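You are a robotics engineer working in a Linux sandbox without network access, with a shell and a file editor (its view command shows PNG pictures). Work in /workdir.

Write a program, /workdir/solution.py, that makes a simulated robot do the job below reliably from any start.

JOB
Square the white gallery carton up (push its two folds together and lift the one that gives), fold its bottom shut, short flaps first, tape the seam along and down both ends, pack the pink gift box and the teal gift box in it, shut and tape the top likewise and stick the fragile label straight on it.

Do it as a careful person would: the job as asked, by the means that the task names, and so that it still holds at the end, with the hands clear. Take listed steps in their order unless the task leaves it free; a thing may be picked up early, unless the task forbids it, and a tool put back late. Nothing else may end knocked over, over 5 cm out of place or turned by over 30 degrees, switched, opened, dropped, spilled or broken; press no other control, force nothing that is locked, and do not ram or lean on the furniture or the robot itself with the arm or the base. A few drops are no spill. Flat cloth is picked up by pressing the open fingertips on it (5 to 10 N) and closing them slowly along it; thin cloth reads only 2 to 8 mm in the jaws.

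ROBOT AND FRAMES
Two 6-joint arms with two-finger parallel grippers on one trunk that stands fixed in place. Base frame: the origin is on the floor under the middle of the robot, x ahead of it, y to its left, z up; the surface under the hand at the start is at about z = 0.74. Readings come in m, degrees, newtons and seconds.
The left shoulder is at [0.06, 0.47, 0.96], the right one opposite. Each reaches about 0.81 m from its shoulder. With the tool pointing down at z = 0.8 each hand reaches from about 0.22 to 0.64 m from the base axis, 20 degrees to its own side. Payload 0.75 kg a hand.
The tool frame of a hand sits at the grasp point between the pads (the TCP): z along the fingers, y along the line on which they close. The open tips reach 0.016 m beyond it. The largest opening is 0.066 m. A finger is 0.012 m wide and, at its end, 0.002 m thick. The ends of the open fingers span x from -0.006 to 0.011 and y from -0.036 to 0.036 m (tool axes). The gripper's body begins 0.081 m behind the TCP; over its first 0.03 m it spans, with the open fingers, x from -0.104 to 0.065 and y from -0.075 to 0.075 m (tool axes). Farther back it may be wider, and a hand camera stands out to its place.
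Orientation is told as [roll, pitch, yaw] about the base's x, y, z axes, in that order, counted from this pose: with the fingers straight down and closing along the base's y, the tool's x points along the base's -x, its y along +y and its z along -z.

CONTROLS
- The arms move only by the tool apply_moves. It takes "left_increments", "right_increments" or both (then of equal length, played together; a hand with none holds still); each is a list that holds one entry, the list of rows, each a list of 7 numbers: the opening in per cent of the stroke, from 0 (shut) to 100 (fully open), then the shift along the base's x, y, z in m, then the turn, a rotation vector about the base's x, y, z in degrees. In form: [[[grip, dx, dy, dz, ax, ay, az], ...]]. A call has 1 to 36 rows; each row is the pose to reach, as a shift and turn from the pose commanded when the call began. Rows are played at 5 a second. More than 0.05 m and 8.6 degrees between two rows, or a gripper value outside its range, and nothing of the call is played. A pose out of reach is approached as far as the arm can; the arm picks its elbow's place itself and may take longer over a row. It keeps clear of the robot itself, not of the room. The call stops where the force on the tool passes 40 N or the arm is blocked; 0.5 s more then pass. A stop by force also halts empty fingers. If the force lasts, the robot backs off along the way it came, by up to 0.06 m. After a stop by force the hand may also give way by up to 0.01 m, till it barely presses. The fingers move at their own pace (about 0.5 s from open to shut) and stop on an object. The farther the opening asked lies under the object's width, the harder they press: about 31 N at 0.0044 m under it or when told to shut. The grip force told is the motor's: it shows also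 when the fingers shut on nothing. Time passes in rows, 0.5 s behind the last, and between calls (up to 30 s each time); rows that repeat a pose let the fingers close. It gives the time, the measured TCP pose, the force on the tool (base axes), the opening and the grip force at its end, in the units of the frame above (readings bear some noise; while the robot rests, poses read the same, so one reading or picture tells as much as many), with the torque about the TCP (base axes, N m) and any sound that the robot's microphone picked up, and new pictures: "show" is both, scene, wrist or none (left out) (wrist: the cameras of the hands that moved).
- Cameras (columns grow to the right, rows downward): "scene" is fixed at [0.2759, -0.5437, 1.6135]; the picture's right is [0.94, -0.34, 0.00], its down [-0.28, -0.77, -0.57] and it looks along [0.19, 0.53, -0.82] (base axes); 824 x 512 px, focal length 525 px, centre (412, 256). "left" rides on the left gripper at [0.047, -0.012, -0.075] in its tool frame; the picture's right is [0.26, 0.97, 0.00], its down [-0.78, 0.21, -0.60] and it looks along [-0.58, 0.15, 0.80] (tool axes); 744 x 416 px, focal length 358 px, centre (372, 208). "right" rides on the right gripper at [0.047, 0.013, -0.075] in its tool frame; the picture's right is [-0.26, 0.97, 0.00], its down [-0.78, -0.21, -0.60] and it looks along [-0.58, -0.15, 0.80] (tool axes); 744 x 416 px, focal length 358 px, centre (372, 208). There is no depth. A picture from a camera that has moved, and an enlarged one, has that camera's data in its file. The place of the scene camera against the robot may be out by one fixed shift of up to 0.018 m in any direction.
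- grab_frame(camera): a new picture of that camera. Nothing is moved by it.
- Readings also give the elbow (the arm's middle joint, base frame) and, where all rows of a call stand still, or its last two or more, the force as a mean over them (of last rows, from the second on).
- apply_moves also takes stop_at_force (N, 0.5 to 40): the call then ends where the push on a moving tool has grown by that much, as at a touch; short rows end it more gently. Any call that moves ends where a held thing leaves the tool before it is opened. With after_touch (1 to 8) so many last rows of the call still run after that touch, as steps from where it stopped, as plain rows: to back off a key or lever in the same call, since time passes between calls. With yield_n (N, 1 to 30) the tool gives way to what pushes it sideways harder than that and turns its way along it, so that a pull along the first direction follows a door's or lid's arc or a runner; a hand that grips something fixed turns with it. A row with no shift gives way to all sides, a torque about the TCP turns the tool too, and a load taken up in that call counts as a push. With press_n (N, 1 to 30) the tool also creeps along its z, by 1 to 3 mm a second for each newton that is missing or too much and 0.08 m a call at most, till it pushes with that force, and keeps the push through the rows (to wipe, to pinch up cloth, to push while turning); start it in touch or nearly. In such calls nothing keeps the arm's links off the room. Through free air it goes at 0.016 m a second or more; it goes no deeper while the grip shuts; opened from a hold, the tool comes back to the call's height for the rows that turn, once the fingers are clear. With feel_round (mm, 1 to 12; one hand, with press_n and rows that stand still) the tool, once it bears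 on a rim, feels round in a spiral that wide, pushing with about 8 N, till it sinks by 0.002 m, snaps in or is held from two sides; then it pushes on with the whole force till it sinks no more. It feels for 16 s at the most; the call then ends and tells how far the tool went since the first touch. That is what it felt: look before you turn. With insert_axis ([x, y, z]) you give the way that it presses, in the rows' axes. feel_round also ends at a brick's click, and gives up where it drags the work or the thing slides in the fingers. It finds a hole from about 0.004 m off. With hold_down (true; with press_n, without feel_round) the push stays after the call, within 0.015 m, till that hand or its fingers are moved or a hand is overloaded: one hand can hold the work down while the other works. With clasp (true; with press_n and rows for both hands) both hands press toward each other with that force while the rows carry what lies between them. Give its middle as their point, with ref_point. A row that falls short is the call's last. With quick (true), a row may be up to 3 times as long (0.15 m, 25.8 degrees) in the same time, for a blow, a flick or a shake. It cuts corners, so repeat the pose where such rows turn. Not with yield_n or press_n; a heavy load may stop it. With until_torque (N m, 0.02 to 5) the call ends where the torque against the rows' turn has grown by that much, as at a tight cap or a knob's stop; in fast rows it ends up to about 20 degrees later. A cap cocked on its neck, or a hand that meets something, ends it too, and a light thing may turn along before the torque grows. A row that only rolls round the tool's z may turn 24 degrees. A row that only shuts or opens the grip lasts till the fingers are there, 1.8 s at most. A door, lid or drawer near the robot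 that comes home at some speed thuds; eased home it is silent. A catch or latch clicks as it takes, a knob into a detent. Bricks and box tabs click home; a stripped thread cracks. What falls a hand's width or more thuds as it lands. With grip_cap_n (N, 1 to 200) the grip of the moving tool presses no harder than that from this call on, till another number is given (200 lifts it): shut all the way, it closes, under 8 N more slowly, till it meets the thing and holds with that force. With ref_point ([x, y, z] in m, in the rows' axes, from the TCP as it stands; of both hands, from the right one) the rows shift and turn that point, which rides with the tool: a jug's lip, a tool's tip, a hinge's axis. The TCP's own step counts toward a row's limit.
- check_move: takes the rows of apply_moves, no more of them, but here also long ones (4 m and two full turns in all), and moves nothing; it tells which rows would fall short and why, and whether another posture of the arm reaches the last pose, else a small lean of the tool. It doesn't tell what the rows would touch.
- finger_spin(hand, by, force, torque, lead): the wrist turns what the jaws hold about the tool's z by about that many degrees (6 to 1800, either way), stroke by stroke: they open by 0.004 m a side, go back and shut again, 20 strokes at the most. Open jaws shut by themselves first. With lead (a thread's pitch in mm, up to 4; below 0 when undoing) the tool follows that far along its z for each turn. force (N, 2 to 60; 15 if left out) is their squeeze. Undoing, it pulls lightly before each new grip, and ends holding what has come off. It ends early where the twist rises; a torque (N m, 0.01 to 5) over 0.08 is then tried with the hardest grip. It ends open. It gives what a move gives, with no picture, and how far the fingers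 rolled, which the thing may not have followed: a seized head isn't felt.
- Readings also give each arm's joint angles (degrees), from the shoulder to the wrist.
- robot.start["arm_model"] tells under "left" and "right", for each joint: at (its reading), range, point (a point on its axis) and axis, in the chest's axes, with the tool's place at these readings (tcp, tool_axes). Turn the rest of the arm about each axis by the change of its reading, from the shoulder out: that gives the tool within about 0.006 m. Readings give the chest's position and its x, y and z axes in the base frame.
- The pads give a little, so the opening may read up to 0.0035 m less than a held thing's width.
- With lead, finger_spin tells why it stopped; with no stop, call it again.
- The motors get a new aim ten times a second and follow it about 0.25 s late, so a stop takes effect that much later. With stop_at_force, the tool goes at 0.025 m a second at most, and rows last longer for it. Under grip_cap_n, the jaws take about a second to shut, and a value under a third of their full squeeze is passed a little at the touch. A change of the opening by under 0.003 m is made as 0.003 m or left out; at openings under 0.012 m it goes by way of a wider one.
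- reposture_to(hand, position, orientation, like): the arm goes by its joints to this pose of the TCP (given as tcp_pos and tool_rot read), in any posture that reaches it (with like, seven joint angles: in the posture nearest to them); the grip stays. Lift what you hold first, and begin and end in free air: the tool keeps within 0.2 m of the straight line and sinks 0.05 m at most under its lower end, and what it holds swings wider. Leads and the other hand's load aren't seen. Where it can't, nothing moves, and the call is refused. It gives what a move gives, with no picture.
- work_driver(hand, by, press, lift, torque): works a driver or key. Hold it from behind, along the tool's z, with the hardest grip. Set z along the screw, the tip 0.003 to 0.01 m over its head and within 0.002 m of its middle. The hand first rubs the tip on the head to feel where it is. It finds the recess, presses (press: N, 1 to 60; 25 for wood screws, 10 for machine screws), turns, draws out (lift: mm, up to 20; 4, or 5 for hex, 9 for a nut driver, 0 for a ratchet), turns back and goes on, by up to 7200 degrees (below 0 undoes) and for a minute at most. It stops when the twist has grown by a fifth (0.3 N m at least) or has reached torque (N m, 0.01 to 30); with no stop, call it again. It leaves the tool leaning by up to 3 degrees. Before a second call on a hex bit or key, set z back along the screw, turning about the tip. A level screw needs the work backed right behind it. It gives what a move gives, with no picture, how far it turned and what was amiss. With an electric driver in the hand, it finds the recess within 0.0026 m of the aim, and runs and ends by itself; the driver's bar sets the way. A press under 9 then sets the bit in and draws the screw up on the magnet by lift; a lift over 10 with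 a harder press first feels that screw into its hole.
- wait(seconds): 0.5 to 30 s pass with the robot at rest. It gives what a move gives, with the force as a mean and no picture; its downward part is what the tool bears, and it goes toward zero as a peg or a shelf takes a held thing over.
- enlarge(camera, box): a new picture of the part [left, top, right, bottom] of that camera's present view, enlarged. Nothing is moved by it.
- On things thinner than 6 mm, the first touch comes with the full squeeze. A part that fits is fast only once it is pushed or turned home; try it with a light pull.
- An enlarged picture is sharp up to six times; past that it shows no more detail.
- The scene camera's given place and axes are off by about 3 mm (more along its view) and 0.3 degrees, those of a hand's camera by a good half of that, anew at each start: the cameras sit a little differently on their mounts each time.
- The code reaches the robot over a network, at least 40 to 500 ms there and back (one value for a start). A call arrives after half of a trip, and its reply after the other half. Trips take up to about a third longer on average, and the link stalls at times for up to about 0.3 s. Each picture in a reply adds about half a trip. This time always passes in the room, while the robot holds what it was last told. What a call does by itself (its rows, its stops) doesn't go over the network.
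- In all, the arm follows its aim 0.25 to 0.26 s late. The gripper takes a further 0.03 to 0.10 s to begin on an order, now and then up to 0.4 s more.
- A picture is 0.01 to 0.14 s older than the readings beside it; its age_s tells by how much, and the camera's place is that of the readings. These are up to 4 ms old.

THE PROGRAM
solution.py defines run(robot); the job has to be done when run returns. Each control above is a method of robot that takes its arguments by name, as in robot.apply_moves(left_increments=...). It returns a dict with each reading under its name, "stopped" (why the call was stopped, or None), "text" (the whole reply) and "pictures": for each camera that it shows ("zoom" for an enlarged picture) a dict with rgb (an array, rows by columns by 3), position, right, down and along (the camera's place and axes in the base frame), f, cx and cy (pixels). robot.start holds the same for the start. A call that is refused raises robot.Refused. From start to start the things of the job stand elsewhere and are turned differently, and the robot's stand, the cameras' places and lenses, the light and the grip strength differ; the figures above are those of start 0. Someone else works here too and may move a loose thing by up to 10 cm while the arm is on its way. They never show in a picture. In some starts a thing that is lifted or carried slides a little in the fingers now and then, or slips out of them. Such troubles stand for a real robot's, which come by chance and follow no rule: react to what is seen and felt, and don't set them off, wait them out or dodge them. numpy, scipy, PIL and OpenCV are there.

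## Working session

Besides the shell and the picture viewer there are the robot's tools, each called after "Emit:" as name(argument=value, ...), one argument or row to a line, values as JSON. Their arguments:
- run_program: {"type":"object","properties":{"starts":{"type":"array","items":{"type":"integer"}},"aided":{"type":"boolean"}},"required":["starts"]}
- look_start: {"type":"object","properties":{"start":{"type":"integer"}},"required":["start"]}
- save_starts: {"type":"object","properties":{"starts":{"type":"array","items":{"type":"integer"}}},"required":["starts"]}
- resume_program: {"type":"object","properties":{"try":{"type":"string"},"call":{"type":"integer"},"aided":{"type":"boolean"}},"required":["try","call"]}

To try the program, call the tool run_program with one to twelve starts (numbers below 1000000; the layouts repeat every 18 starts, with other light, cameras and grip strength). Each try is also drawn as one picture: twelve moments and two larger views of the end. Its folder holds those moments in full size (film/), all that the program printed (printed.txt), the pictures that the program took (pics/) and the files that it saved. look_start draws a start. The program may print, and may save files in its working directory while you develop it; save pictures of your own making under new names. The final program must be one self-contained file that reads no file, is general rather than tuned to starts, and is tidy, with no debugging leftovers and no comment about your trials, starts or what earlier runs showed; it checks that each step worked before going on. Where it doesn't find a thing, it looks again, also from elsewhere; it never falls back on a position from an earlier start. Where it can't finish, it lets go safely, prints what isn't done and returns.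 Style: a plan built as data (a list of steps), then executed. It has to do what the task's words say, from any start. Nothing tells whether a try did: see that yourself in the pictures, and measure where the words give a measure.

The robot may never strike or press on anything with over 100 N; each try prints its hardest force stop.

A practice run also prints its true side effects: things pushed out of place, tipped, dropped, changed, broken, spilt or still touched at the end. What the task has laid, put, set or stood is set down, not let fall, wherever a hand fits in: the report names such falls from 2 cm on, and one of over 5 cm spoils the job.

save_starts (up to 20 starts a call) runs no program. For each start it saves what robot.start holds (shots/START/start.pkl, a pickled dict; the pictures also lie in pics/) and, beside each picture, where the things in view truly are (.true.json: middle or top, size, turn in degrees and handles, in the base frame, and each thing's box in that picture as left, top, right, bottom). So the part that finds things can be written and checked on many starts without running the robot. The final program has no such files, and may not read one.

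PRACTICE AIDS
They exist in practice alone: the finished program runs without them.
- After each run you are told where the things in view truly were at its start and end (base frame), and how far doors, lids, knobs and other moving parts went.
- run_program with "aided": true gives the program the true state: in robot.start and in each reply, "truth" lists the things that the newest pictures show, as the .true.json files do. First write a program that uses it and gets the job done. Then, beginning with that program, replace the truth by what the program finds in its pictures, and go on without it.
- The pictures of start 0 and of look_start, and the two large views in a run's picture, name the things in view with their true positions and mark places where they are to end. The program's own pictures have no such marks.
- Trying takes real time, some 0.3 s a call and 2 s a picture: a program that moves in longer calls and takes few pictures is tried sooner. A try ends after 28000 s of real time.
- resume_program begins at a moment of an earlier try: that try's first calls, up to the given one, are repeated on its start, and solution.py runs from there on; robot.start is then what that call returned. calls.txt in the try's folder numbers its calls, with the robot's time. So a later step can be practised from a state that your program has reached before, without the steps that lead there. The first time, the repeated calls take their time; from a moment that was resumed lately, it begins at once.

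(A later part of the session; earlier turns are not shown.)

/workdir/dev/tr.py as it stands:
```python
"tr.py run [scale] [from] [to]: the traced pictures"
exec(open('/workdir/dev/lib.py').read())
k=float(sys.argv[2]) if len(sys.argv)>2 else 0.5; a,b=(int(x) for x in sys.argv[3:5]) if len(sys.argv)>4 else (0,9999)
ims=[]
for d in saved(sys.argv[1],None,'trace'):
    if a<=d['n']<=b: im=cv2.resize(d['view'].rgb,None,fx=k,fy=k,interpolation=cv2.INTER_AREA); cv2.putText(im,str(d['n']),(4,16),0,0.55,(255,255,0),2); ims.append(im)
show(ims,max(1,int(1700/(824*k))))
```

Emit:
resume_program(
  try="091_start6",
  call=217,
  aided=true,
)

```text
start 6: the program ran to its end; ended at 503 s after 0 calls; force stops 0; side effects: pk carton back bottom is still touched; pk carton front bottom is still touched; pk gun is still touched; picture: runs/092_start6/film.png
truly, at the start (base frame, m): white gallery carton middle [0.47, -0.02, 0.742], turned -90.0 degrees; pink gift box middle [0.379, 0.22, 0.757], turned -93.0 degrees; white gallery carton inside top [0.425, -0.02, 0.813], turned -90.0 degrees; teal gift box middle [0.473, 0.229, 0.757], turned -105.0 degrees; fragile label middle [0.585, 0.26, 0.815], turned -93.0 degrees; white gallery carton front bottom flap middle [0.384, -0.02, 0.742], turned to 0.0 degrees (shut 90.0, open 0.0); white gallery carton left bottom flap middle [0.388, 0.01, 0.748], turned to 0.0 degrees (shut 90.0, open 0.0); white gallery carton back bottom flap middle [0.384, -0.16, 0.751], turned to 0.0 degrees (shut 90.0, open 0.0); label feeder middle [0.611, 0.259, 0.777], turned -93.0 degrees; white gallery carton right bottom flap middle [0.388, -0.19, 0.744], turned to -0.0 degrees (shut 90.0, open 0.0); white gallery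 carton left wall middle [0.47, 0.01, 0.748], turned to 2.0 degrees (shut 90.0, open 0.0); white gallery carton back wall middle [0.47, -0.16, 0.751], turned to 178.0 degrees (shut 90.0, open 0.0); white gallery carton right wall middle [0.47, -0.19, 0.744], turned to 2.0 degrees (shut 90.0, open 0.0); white gallery carton left top flap middle [0.552, 0.01, 0.748], turned to 0.0 degrees (shut 90.0, open 0.0); white gallery carton front top flap middle [0.556, -0.02, 0.742], turned to 0.0 degrees (shut 90.0, open 0.0); white gallery carton back top flap middle [0.556, -0.16, 0.751], turned to 0.0 degrees (shut 90.0, open 0.0)
truly, at the end (base frame, m): white gallery carton middle [0.477, -0.099, 0.861], turned 133.0 degrees; pink gift box middle [0.379, 0.22, 0.757], turned -93.0 degrees; white gallery carton inside top [0.425, -0.148, 0.906], turned 133.0 degrees; teal gift box middle [0.473, 0.229, 0.757], turned -105.0 degrees; fragile label middle [0.585, 0.26, 0.815], turned -93.0 degrees; white gallery carton right bottom flap middle [0.377, -0.099, 0.907], turned to 92.0 degrees (shut 90.0, open 0.0); white gallery carton right wall middle [0.353, -0.073, 0.861], turned to 88.5 degrees (shut 90.0, open 0.0); red tape gun middle [0.243, -0.513, 1.068], turned 165.0 degrees; white gallery carton back bottom flap middle [0.396, -0.17, 0.912], turned to 90.4 degrees (shut 90.0, open 0.0); white gallery carton front bottom flap middle [0.451, -0.123, 0.912], turned to 90.5 degrees (shut 90.0, open 0.0); white gallery carton back wall middle [0.37, -0.195, 0.861], turned to 91.5 degrees (shut 90.0, open 0.0); white gallery carton left bottom flap middle [0.47, -0.194, 0.906], turned to 94.3 degrees (shut 90.0, open 0.0); white gallery carton back top flap middle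 [0.371, -0.195, 0.775], turned to 0.8 degrees (shut 90.0, open 0.0); white gallery carton left wall middle [0.493, -0.221, 0.861], turned to 88.5 degrees (shut 90.0, open 0.0); white gallery carton left top flap middle [0.493, -0.221, 0.779], turned to -0.0 degrees (shut 90.0, open 0.0)
truly, parts that move: white gallery carton front bottom flap turns from 90 (shut) to 0 (open) degrees: 0 at the start, 0 to 90.5 on the way, 90.5 at the end; white gallery carton left bottom flap turns from 90 (shut) to 0 (open) degrees: 0 at the start, 0 to 94.3 on the way, 94.3 at the end; white gallery carton back bottom flap turns from 90 (shut) to 0 (open) degrees: 0 at the start, 0 to 90.4 on the way, 90.4 at the end; white gallery carton right bottom flap turns from 90 (shut) to 0 (open) degrees: -0 at the start, -0 to 92 on the way, 92 at the end; white gallery carton left wall turns from 90 (shut) to 0 (open) degrees: 2 at the start, 2 to 88.5 on the way, 88.5 at the end; white gallery carton back wall turns from 90 (shut) to 0 (open) degrees: 178 at the start, 91.5 to 178 on the way, 91.5 at the end; white gallery carton right wall turns from 90 (shut) to 0 (open) degrees: 2 at the start, 2 to 88.5 on the way, 88.5 at the end; white gallery carton left top flap turns from 90 (shut) to 0 (open) degrees: 0 at the start, 0 to 0 on the way, -0 at the end
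```

```bash
cd /workdir; dev/log; python3 dev/tr.py 092 0.5
```

```text
#### 092_start6
resumed (np.float64(0.0057), -91, '/workdir/runs/091_start6/st/217.pkl')
TROUBLE NoPosture('the right hand has no posture for starting the strip') ['experiment:2399', 'approach:2339', 'approach:772', 'choose:758']
end call 217 real 0 cpu 1Traceback (most recent call last):
  File "/workdir/dev/tr.py", line 7, in <module>
    show(ims,max(1,int(1700/(824*k))))
    ~~~~^^^^^^^^^^^^^^^^^^^^^^^^^^^^^^
  File "<string>", line 33, in show
ValueError: max() iterable argument is empty
```

View /workdir/pics/m.png

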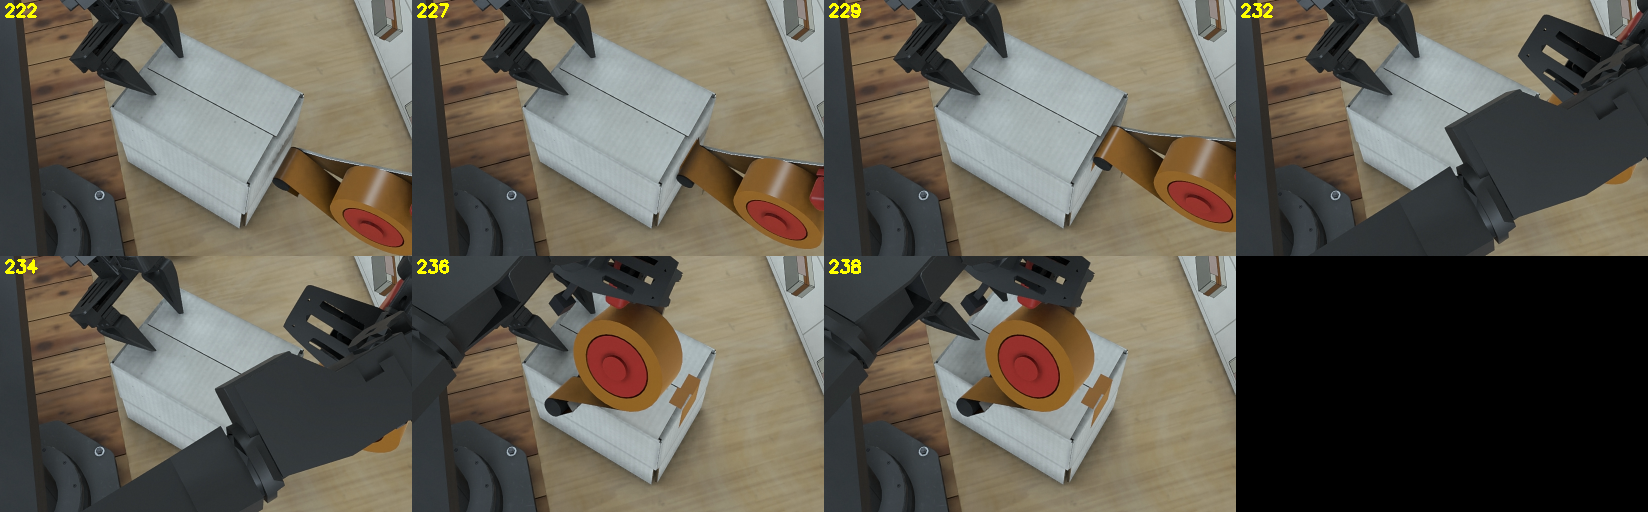

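```bash
cd /workdir; wc -l src/*.py; cat src/a_geom.py src/b_arm.py src/c_view.py src/d_rig.py
```

```text
   146 src/a_geom.py
   110 src/b_arm.py
    83 src/c_view.py
   191 src/d_rig.py
   171 src/e_space.py
    79 src/f_mover.py
   184 src/g_things.py
   168 src/h_sight.py
   222 src/i_eyes.py
   100 src/j_hands.py
   120 src/k_square.py
   112 src/l_turn.py
   132 src/m_fold.py
   161 src/n_tape.py
   169 src/o_pack.py
    96 src/p_job.py
  2244 total
import contextlib
import copy
import re
from collections import namedtuple
from functools import cached_property

import cv2
import numpy as np
from scipy.ndimage import map_coordinates
from scipy.optimize import least_squares
from scipy.spatial.transform import Rotation

# ---------------------------------------------------------------- geometry

X, Y, Z = np.eye(3)
DOWN = np.diag([-1.0, 1.0, -1.0])    # tool axes with the fingers straight down


class Trouble(Exception):
    """A step could not be done or did not work."""


class Slipped(Trouble):
    """A held thing has left the hand."""


class NoPosture(Trouble):
    """A hand cannot follow any of the paths offered."""


def vec(*values):
    return np.array(values, float)


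def unit(v):
    v = np.asarray(v, float)
    return v / np.linalg.norm(v, axis=-1, keepdims=True)


def about(axis, degrees):
    """Rotation matrices about a coordinate axis, for one angle or many."""
    a = np.radians(degrees)
    m = np.zeros(np.shape(a) + (3, 3))
    i, j = (axis + 1) % 3, (axis + 2) % 3
    m[..., axis, axis] = 1
    m[..., i, i] = m[..., j, j] = np.cos(a)
    m[..., j, i] = np.sin(a)
    m[..., i, j] = -np.sin(a)
    return m


def rx(degrees):
    return about(0, degrees)


def ry(degrees):
    return about(1, degrees)


def rz(degrees):
    return about(2, degrees)


def spin(rotvec):
    return Rotation.from_rotvec(rotvec, degrees=True).as_matrix()


def rotvec(matrix):
    return Rotation.from_matrix(matrix).as_rotvec(degrees=True)


def angle_between(a, b):
    return np.linalg.norm(rotvec(b @ a.T))


def blend(a, b, t):
    return spin(t * rotvec(b @ a.T)) @ a


def wrap(degrees, period=360):
    return (degrees + period / 2) % period - period / 2


def cosd(degrees):
    return np.cos(np.radians(degrees))


def sind(degrees):
    return np.sin(np.radians(degrees))


def heading(v):
    return np.degrees(np.arctan2(v[1], v[0]))


def aimed(yaw, pitch=0.0, roll=0.0):
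    """Tool axes with the fingers raised by pitch from straight down toward yaw."""
    return rz(yaw) @ ry(-pitch) @ DOWN @ rz(roll)


def tool_axes(along, closing):
    """Tool axes from the way the fingers point and the line on which they close."""
    z = unit(along)
    y = unit(closing - z * np.dot(closing, z))
    return np.column_stack([np.cross(y, z), y, z])


class Frame:
    """A place and axes; calling it maps its own coordinates to the parent's."""

    def __init__(self, p, R=np.eye(3)):
        self.p, self.R = np.array(p, float), np.array(R, float)

    def __call__(self, *point):
        return self.p + np.asarray(point[0] if len(point) == 1 else point, float) @ self.R.T

    def __matmul__(self, other):
        return Frame(self(other.p), self.R @ other.R)

    def __add__(self, shift):
        return Frame(self.p + shift, self.R)

    def __sub__(self, shift):
        return Frame(self.p - shift, self.R)

    def local(self, points):
        return (np.asarray(points, float) - self.p) @ self.R

    def inverse(self):
        return Frame(-self.p @ self.R, self.R.T)

    def turned(self, R, pivot):
        return Frame(pivot + R @ (self.p - pivot), R @ self.R)

    def near(self, other, distance, degrees):
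        return np.linalg.norm(self.p - other.p) < distance and angle_between(self.R, other.R) < degrees

    def toward(self, other, t):
        return Frame(self.p + (other.p - self.p) * t, blend(self.R, other.R, t))


def placed(point, R, tool_point):
    """The tool frame with axes R that has its own tool_point at point."""
    return Frame(point - R @ tool_point, R)


# -------------------------------------------------------------------- arms

HANDS = ('left', 'right')
STROKE = 0.066
JOINT_LOW = vec(-173, -102, 4, -173, -103, -173)
JOINT_HIGH = vec(173, 68, 176, 173, 124, 173)
JOINT_FRICTION = vec(0.22, 1.0, 0.5, 0.28, 0.3, 0.28)    # degrees of lag either way
JOINT_PLAY = vec(0.08, 0.08, 0.1, 0.3, 0.2, 0.4)         # misses too small to mend
JOINT_STIFFNESS = vec(2.35, 3.5, 4.5, 1.05, 1.5, 0.3)    # N m a degree
UPPER_ARM, FOREARM, HAND_LENGTH = vec(0.06, 0, 0.3), 0.3, 0.2
FLANGE = np.array([[0, 0, 1], [0, 1, 0], [-1, 0, 0.0]])
TIP = vec(0.005, 0, 0.017)    # the middle of the shut fingers' end, in tool axes


def other(hand):
    return HANDS[hand == 'left']


def fingertip(side, opening=STROKE):
    """The end of the finger on the tool's +y (side 1) or -y (side -1) side."""
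    return TIP + Y * side * opening / 2


def joint_sag(q):
    return vec(0, 0.5 + 1.35 * sind(q[1] + 11.3), 0.35, 0, 0, 0)


class Arm:
    """Kinematics of one arm, as read (nominal) and as it truly stands."""

    def __init__(self, name):
        self.name = name
        self.side = 1 if name == 'left' else -1
        self.shoulder = vec(0.06, 0.47 * self.side, 0.96)
        self.errors = np.zeros(15)    # joint offsets, shoulder shift (mm), camera shift (mm) and turn

    def chain(self, q):
        """Elbow, wrist, TCP and tool axes for one row of joint angles or many."""
        q, s = np.asarray(q, float), -self.side
        R = rz(s * q[..., 0]) @ ry(q[..., 1])
        elbow = self.shoulder + R @ UPPER_ARM
        R = R @ ry(q[..., 2] - 90)
        wrist = elbow + FOREARM * R[..., 0]
        R = R @ rx(s * q[..., 3]) @ ry(q[..., 4]) @ rx(s * q[..., 5]) @ FLANGE
        return elbow, wrist, wrist + HAND_LENGTH * R[..., 2], R

    def nominal(self, q):
        return Frame(*self.chain(q)[2:])

    def pose(self, q, errors=None):
        e = self.errors if errors is None else errors
        return self.nominal(q + e[:6]) + e[6:9] / 1000

    def give(self, q, point):
        """How far each joint yields, in degrees, to a newton along each axis at this point of the tool."""
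        levers = [self.pose(q + 0.01 * joint)(point) - self.pose(q)(point) for joint in np.eye(6)]
        return np.array(levers) / np.radians(0.01) / JOINT_STIFFNESS[:, None]

    def solve_nominal(self, p, R):
        """Joint angles for one tool pose or many; NaN where it is too far."""
        s = -self.side
        w = p - HAND_LENGTH * R[..., 2] - self.shoulder
        a, b, d = np.linalg.norm(UPPER_ARM), FOREARM, np.linalg.norm(w, axis=-1)
        bend = np.degrees(np.arctan2(UPPER_ARM[0], UPPER_ARM[2]))
        with np.errstate(invalid='ignore'):
            at_shoulder = np.degrees(np.arccos((a * a + d * d - b * b) / (2 * a * d)))
            at_elbow = np.degrees(np.arccos((a * a + b * b - d * d) / (2 * a * b)))
        waist = np.degrees(np.arctan2(w[..., 1], w[..., 0]))
        lean = np.degrees(np.arctan2(np.hypot(w[..., 0], w[..., 1]), w[..., 2])) - at_shoulder - bend
        elbow = 180 - at_elbow + bend
        M = np.swapaxes(rz(waist) @ ry(lean + elbow - 90), -1, -2) @ R @ FLANGE.T
        return np.stack([s * waist, lean, elbow,
                         s * np.degrees(np.arctan2(M[..., 1, 0], -M[..., 2, 0])),
                         np.degrees(np.arccos(np.clip(M[..., 0, 0], -1, 1))),
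                         s * np.degrees(np.arctan2(M[..., 0, 1], M[..., 0, 2]))], -1)

    def solve(self, frames):
        """Joint readings along a path of true tool frames, for both postures of the wrist.
        Where the wrist passes through its straight posture, its joints go on evenly."""
        p, R = np.array([f.p for f in frames]), np.array([f.R for f in frames])
        q = self.solve_nominal(p - self.errors[6:9] / 1000, R)
        rows = np.arange(len(q))
        bent = rows[~(q[:, 4] < 7) | (rows == 0) | (rows == rows[-1])]
        crossed = (np.abs(wrap(np.diff(q[bent, 3], prepend=q[0, 3]))) > 100) & (q[bent, 4] < 25)
        one = np.where(np.cumsum(crossed)[:, None] % 2, flipped(q[bent]), q[bent])
        both = np.array([one, flipped(one)]) - self.errors[:6]
        both = both[:, :1] + np.cumsum(wrap(np.diff(both, axis=1, prepend=both[:, :1])), axis=1)
        return np.array([[np.interp(rows, bent, joint) for joint in path.T] for path in both]).transpose(0, 2, 1)

    def follow(self, frames, start):
        """Joint readings along a path that begins at start; raises Trouble if the arm cannot follow it."""
        q = min(self.solve(frames), key=lambda q: np.abs(wrap(q[0] - start)).sum())
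        q = q - 360 * np.round((q[0] - start) / 360)
        bad = ~(leeway(q) >= -1)
        if bad.any():
            i = int(np.argmax(bad))
            raise Trouble(f'the {self.name} hand cannot reach {frames[i].p.round(3)} (joints {q[i].round()})')
        return q


def flipped(q):
    """The other posture of the wrist for the same tool pose."""
    return wrap(q * vec(1, 1, 1, 1, -1, 1) + vec(0, 0, 0, 180, 0, 180))


def leeway(q):
    """Degrees left to the nearest joint limit."""
    return np.minimum(q - JOINT_LOW, JOINT_HIGH - q).min(-1)


# ----------------------------------------------------------------- cameras

CAMERA_PLACE = {'left': vec(0.047, -0.012, -0.075), 'right': vec(0.047, 0.013, -0.075)}


def ramp(x, zero, one):
    return np.clip((x - zero) / (one - zero), 0, 1)


# How well a tint (light, warm, green) agrees with each colour, from 0 to 1.
COLOURS = {
    'white': lambda light, warm, green: ramp(abs(warm), 0.28, 0.1) * ramp(abs(green), 0.14, 0.08) * ramp(light, -1.3, -0.9),
    'grey': lambda light, warm, green: ramp(warm, 0.25, 0.1) * ramp(abs(green), 0.14, 0.08),
    'pink': lambda light, warm, green: ramp(green, -0.05, -0.11) * ramp(warm, 0.85, 0.65) * ramp(light, -1.7, -1.3),
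    'teal': lambda light, warm, green: ramp(green - warm, 0.13, 0.24) * ramp(light, -1.7, -1.3),
    'red': lambda light, warm, green: ramp(green, -0.1, -0.25) * ramp(warm, 0.1, 0.35),
    'tape': lambda light, warm, green: ramp(warm, 0.15, 0.35),
    'glowing': lambda light, warm, green: np.maximum(ramp(warm, 0.6, 0.9), ramp(green, -0.06, -0.16)),
}


class View:
    """A picture, with the camera's place as told and as it truly is."""

    def __init__(self, picture, arm=None, q=None):
        self.rgb = np.asarray(picture['rgb'])[..., :3]
        self.f, self.centre = picture['f'], vec(picture['cx'], picture['cy']) - 0.5
        axes = np.column_stack([picture['right'], picture['down'], picture['along']])
        self.told = Frame(picture['position'], Rotation.from_matrix(axes).as_matrix())
        self.arm, self.q, self.frame = arm, q, self.told
        self.blockers = self.arms = None    # all boxes that stand in the way, and those of the robot
        self.cast = np.zeros(3)

    def camera(self, errors):
        """The camera's true frame, given the errors of its arm or, for the scene camera, its own."""
        if self.arm is None:
            return Frame(self.told.p + errors[:3] / 1000, spin(errors[3:]) @ self.told.R)
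        mount = self.arm.nominal(self.q).inverse() @ self.told
        return self.arm.pose(self.q, errors) @ Frame(mount.p + errors[9:12] / 1000, spin(errors[12:]) @ mount.R)

    def project(self, points, frame=None):
        d = (frame or self.frame).local(points)
        return self.centre + self.f * d[..., :2] / np.maximum(d[..., 2:], 1e-3)

    def rays(self, pixels):
        u = (np.asarray(pixels, float) - self.centre) / self.f
        return np.concatenate([u, np.ones_like(u[..., :1])], -1) @ self.frame.R.T

    def within(self, pixels):
        return ((pixels > 1) & (pixels < np.array(self.rgb.shape[1::-1]) - 2)).all(-1)

    def shows(self, points):
        return self.within(self.project(points)) & ~self.blockers.hide(self.frame.p, points)

    @cached_property
    def unhidden(self):
        rows, columns = np.mgrid[4:self.rgb.shape[0] + 4:8, 4:self.rgb.shape[1] + 4:8]
        rays = self.rays(np.stack([columns, rows], -1).reshape(-1, 2))
        return ~self.arms.hide(self.frame.p, self.frame.p + rays, 9).reshape(rows.shape)

    def open_at(self, pixels):
        """Whether these pixels lie in the picture and clear of the robot."""
        cells = np.clip(pixels // 8, 0, np.array(self.unhidden.shape[::-1]) - 1).astype(int)
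        return self.within(pixels) & self.unhidden[cells[..., 1], cells[..., 0]]

    @cached_property
    def tints(self):
        """Per pixel: the logarithms of brightness, of red over blue and of green over both."""
        red, green, blue = cv2.split(np.log(cv2.GaussianBlur(self.rgb.astype(np.float32), (0, 0), 0.7) + 4))
        light = (red + green + blue) / 3
        return cv2.merge([light - np.percentile(light[::4, ::4], 92), red - blue, green - (red + blue) / 2])

    def tint(self, pixels):
        """The tints at a grid of pixels, without the camera's colour cast."""
        if not pixels.size:
            return np.zeros(pixels.shape[:-1] + (3,))
        return cv2.remap(self.tints, pixels.astype(np.float32), None, cv2.INTER_LINEAR,
                         borderMode=cv2.BORDER_REPLICATE) - self.cast.astype(np.float32)

    def likeness(self, colour, pixels):
        return COLOURS[colour](*np.moveaxis(self.tint(pixels), -1, 0))


# ------------------------------------------------------------------ motion

class Drive:
    """How far each joint's order has to lead it against sag and friction; learnt on the way."""

    def __init__(self):
        self.up, self.down = JOINT_FRICTION.copy(), -JOINT_FRICTION
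        self.way = np.zeros(6)         # the way each joint last went, from -1 to 1
        self.learnt_at = np.full(6, 999.0)

    def order(self, q, way):
        return q - joint_sag(q) + (1 + way) / 2 * self.up + (1 - way) / 2 * self.down

    def learn(self, q, miss):
        miss = 0.6 * np.clip(miss, -1.5, 1.5) * (np.abs(self.way) > 0.8)
        elsewhere = np.abs(q - self.learnt_at).max() > 8
        self.up += miss * ((self.way > 0) | elsewhere)
        self.down += miss * ((self.way < 0) | elsewhere)
        middle, half = (self.up + self.down) / 2, (self.up - self.down) / 2
        half = np.clip(half, 0.4 * JOINT_FRICTION, 1.8 * JOINT_FRICTION)
        self.up, self.down, self.learnt_at = middle + half, middle - half, q


class Rig:
    """Moves the hands to true poses."""

    def __init__(self, robot):
        self.robot, self.reading = robot, dict(robot.start)
        self.arms = {h: Arm(h) for h in HANDS}
        self.drives = {h: Drive() for h in HANDS}
        self.goal = {h: self.q(h) for h in HANDS}         # joint readings aimed at
        self.command = {h: None for h in HANDS}           # what the robot was last told
        self.opening = {h: STROKE for h in HANDS}
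        self.loads = {h: None for h in HANDS}             # boxes that ride on a tool, in its axes
        self.scene_errors = np.zeros(6)

    def call(self, name, **arguments):
        try:
            reply = getattr(self.robot, name)(**arguments)
        except self.robot.Refused as refusal:
            raise Trouble(f'{name} was refused: {refusal}')
        self.reading.update(reply)
        return reply

    def read_pose(self, h):
        R = Rotation.from_euler('xyz', self.reading[h + '_tool_rot'], degrees=True).as_matrix()
        return Frame(self.reading[h + '_tcp_pos'], R @ DOWN)

    def q(self, h):
        """The joint readings, refined by the tool pose, which is told more finely."""
        coarse = np.delete(np.array(self.reading[h + '_joint angles'], float), 2)
        pose = self.read_pose(h)
        fine = self.arms[h].solve_nominal(pose.p, pose.R)
        return next((q for q in (fine, flipped(fine)) if np.abs(q - coarse).max() < 0.5), coarse)

    def pose(self, h):
        return self.arms[h].pose(self.q(h))

    def aim(self, h):
        return self.arms[h].pose(self.goal[h])

    def force(self, h):
        return np.array(self.reading[h + '_ft_force'], float)

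    def pressing(self, h, frame, force, point=TIP):
        """The pose to aim at so that the hand, stopped at frame, pushes with this force."""
        arm = self.arms[h]
        q = min(arm.solve([frame])[:, 0], key=lambda q: np.abs(wrap(q - self.goal[h])).sum())
        if not np.isfinite(q).all():
            raise Trouble(f'the {h} hand cannot reach {frame.p.round(3)}')
        return arm.pose(q + arm.give(q, point) @ force)

    def effort(self, h, point=TIP):
        """The force with which this point of the hand pushes, from how far the joints lag."""
        q = self.q(h)
        weight = 1 / (JOINT_FRICTION + 0.2)
        return np.linalg.lstsq(self.arms[h].give(q, point) * weight[:, None], (self.goal[h] - q) * weight)[0]

    def width(self, h):
        return self.reading[h + '_gripper_width']

    def view(self, camera, picture=None):
        picture = picture or self.call('grab_frame', camera=camera)['pictures'][camera]
        view = View(picture) if camera == 'scene' else View(picture, self.arms[camera], self.q(camera))
        view.frame = view.camera(self.scene_errors if camera == 'scene' else self.arms[camera].errors)
        return view

    def repose(self, h, q):
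        """Goes to joint angles by an absolute order, after which the command is known exactly."""
        pose = self.arms[h].nominal(q)
        rpy = Rotation.from_matrix(pose.R @ DOWN).as_euler('xyz', degrees=True)
        self.call('reposture_to', hand=h, position=pose.p.tolist(), orientation=rpy.tolist(),
                  like=np.insert(q, 2, 0).tolist())
        self.command[h], self.goal[h], self.drives[h].way = pose, self.q(h), np.zeros(6)

    def orders(self, tracks):
        """Rows of {hand: (ordered pose, opening, joint angles, way)}, each short enough to be played."""
        last = {h: (self.command[h], self.opening[h], self.goal[h], self.drives[h].way) for h in tracks}
        rows = []
        for i in range(len(next(iter(tracks.values()))[0])):
            row = {}
            for h, (joints, openings) in tracks.items():
                step, way = joints[i] - last[h][2], last[h][3]
                way = way + (np.sign(step) - way) * (1 - np.exp(-(step / 0.03) ** 2))
                row[h] = self.arms[h].nominal(self.drives[h].order(joints[i], way)), openings[i], joints[i], way
            n = 1 + int(max(max(np.linalg.norm(row[h][0].p - last[h][0].p) / 0.049,
                                angle_between(row[h][0].R, last[h][0].R) / 8.4) for h in row))
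            rows += [{h: (last[h][0].toward(row[h][0], k / n), *row[h][1:]) for h in row} for k in range(1, n + 1)]
            last = row
        return rows

    def play(self, tracks, hold=0, **options):
        """Plays {hand: (rows of joint angles, openings)}, then stands for hold rows."""
        rows = self.orders(tracks)
        rows += rows[-1:] * hold
        while rows:
            part = rows[:-(-len(rows) // -(-len(rows) // 36))]
            increments = {h + '_increments': [[[float(np.clip(100 * row[h][1] / STROKE, 0, 100)),
                                                *(row[h][0].p - self.command[h].p).tolist(),
                                                *rotvec(row[h][0].R @ self.command[h].R.T).tolist()] for row in part]]
                          for h in tracks}
            stopped = self.call('apply_moves', **increments, **options)['stopped']
            if not stopped:
                for h in tracks:
                    self.command[h], self.opening[h], self.goal[h], self.drives[h].way = part[-1][h]
                rows = rows[len(part):]
                continue
            found = re.search(r'row (\d+)', stopped)
            played = int(np.clip(int(found.group(1)), 1, len(part))) if found else 1
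            for h in tracks:
                self.opening[h], self.goal[h], self.drives[h].way = part[played - 1][h][1], self.q(h), np.zeros(6)
                self.command[h] = self.arms[h].nominal(self.goal[h] - joint_sag(self.goal[h]))
            if 'left the tool' not in stopped:
                raise Trouble(f'the move was stopped: {stopped}')
            if any(self.loads[h] is not None for h in tracks):
                raise Slipped(stopped)
            rows = rows[played:]    # a flap that slips from between the fingers is no loss
            if rows:
                rows = self.orders({h: ([row[h][2] for row in rows], [row[h][1] for row in rows]) for h in tracks})

    def move(self, step=0.03, turn=5.5, hold=0, options=None, **paths):
        """Moves one hand or both along straight pieces. A waypoint is a Frame,
        an opening, or both as a pair; the hands reach their n-th waypoints together."""
        paths = {h: w if isinstance(w, list) else [w] for h, w in paths.items()}
        now = {h: (self.aim(h), self.opening[h]) for h in paths}
        frames, openings = {h: [now[h][0]] for h in paths}, {h: [] for h in paths}
        for i in range(max(map(len, paths.values()))):
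            then = {}
            for h, path in paths.items():
                w = path[min(i, len(path) - 1)]
                then[h] = w if isinstance(w, tuple) else (w, now[h][1]) if isinstance(w, Frame) else (now[h][0], w)
            n = max(1, *(int(np.ceil(max(np.linalg.norm(then[h][0].p - now[h][0].p) / step,
                                         angle_between(now[h][0].R, then[h][0].R) / turn) - 1e-6)) for h in paths))
            for h in paths:
                for t in np.arange(1, n + 1) / n:
                    frames[h].append(now[h][0].toward(then[h][0], t))
                    openings[h].append(now[h][1] + (then[h][1] - now[h][1]) * t)
            now = then
        tracks = {h: (self.arms[h].follow(frames[h], self.goal[h])[1:], openings[h]) for h in paths}
        self.play(tracks, hold, **(options or {}))

    def sweep(self, h, corners, opening=None):
        """Follows straight pieces in joint space."""
        arm, rows, q = self.arms[h], [], self.goal[h]
        for corner in corners:
            line = q + (corner - q) * np.linspace(0, 1, 41)[:, None]
            _, _, p, R = arm.chain(line)
            cost = np.max([np.linalg.norm(np.diff(p, axis=0), axis=1) / 0.034,
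                           np.linalg.norm(rotvec(R[1:] @ R[:-1].transpose(0, 2, 1)), axis=1) / 6.0,
                           np.abs(np.diff(line, axis=0)).max(1) / 8.0], axis=0) + 1e-9
            total = np.r_[0, np.cumsum(cost)]
            n = int(np.ceil(total[-1]))
            rows += [q + (corner - q) * np.interp(total[-1] * (k + 1) / n, total, np.linspace(0, 1, 41))
                     for k in range(n)]
            q = corner
        self.play({h: (rows, [self.opening[h] if opening is None else opening] * len(rows))})

    def settle(self, *hands, within=0.001, tries=3):
        """Removes what is left of the tracking error, in free air."""
        for _ in range(tries):
            tracks = {}
            for h in hands:
                q, goal = self.q(h), self.goal[h]
                if np.abs(self.aim(h)(TIP) - self.pose(h)(TIP)).max() > within:
                    self.drives[h].learn(q, goal - q)
                    tracks[h] = [goal], [self.opening[h]]
                    self.goal[h] = np.where(np.abs(goal - q) > JOINT_PLAY, q, goal)
            if not tracks:
                return
            self.play(tracks)
```

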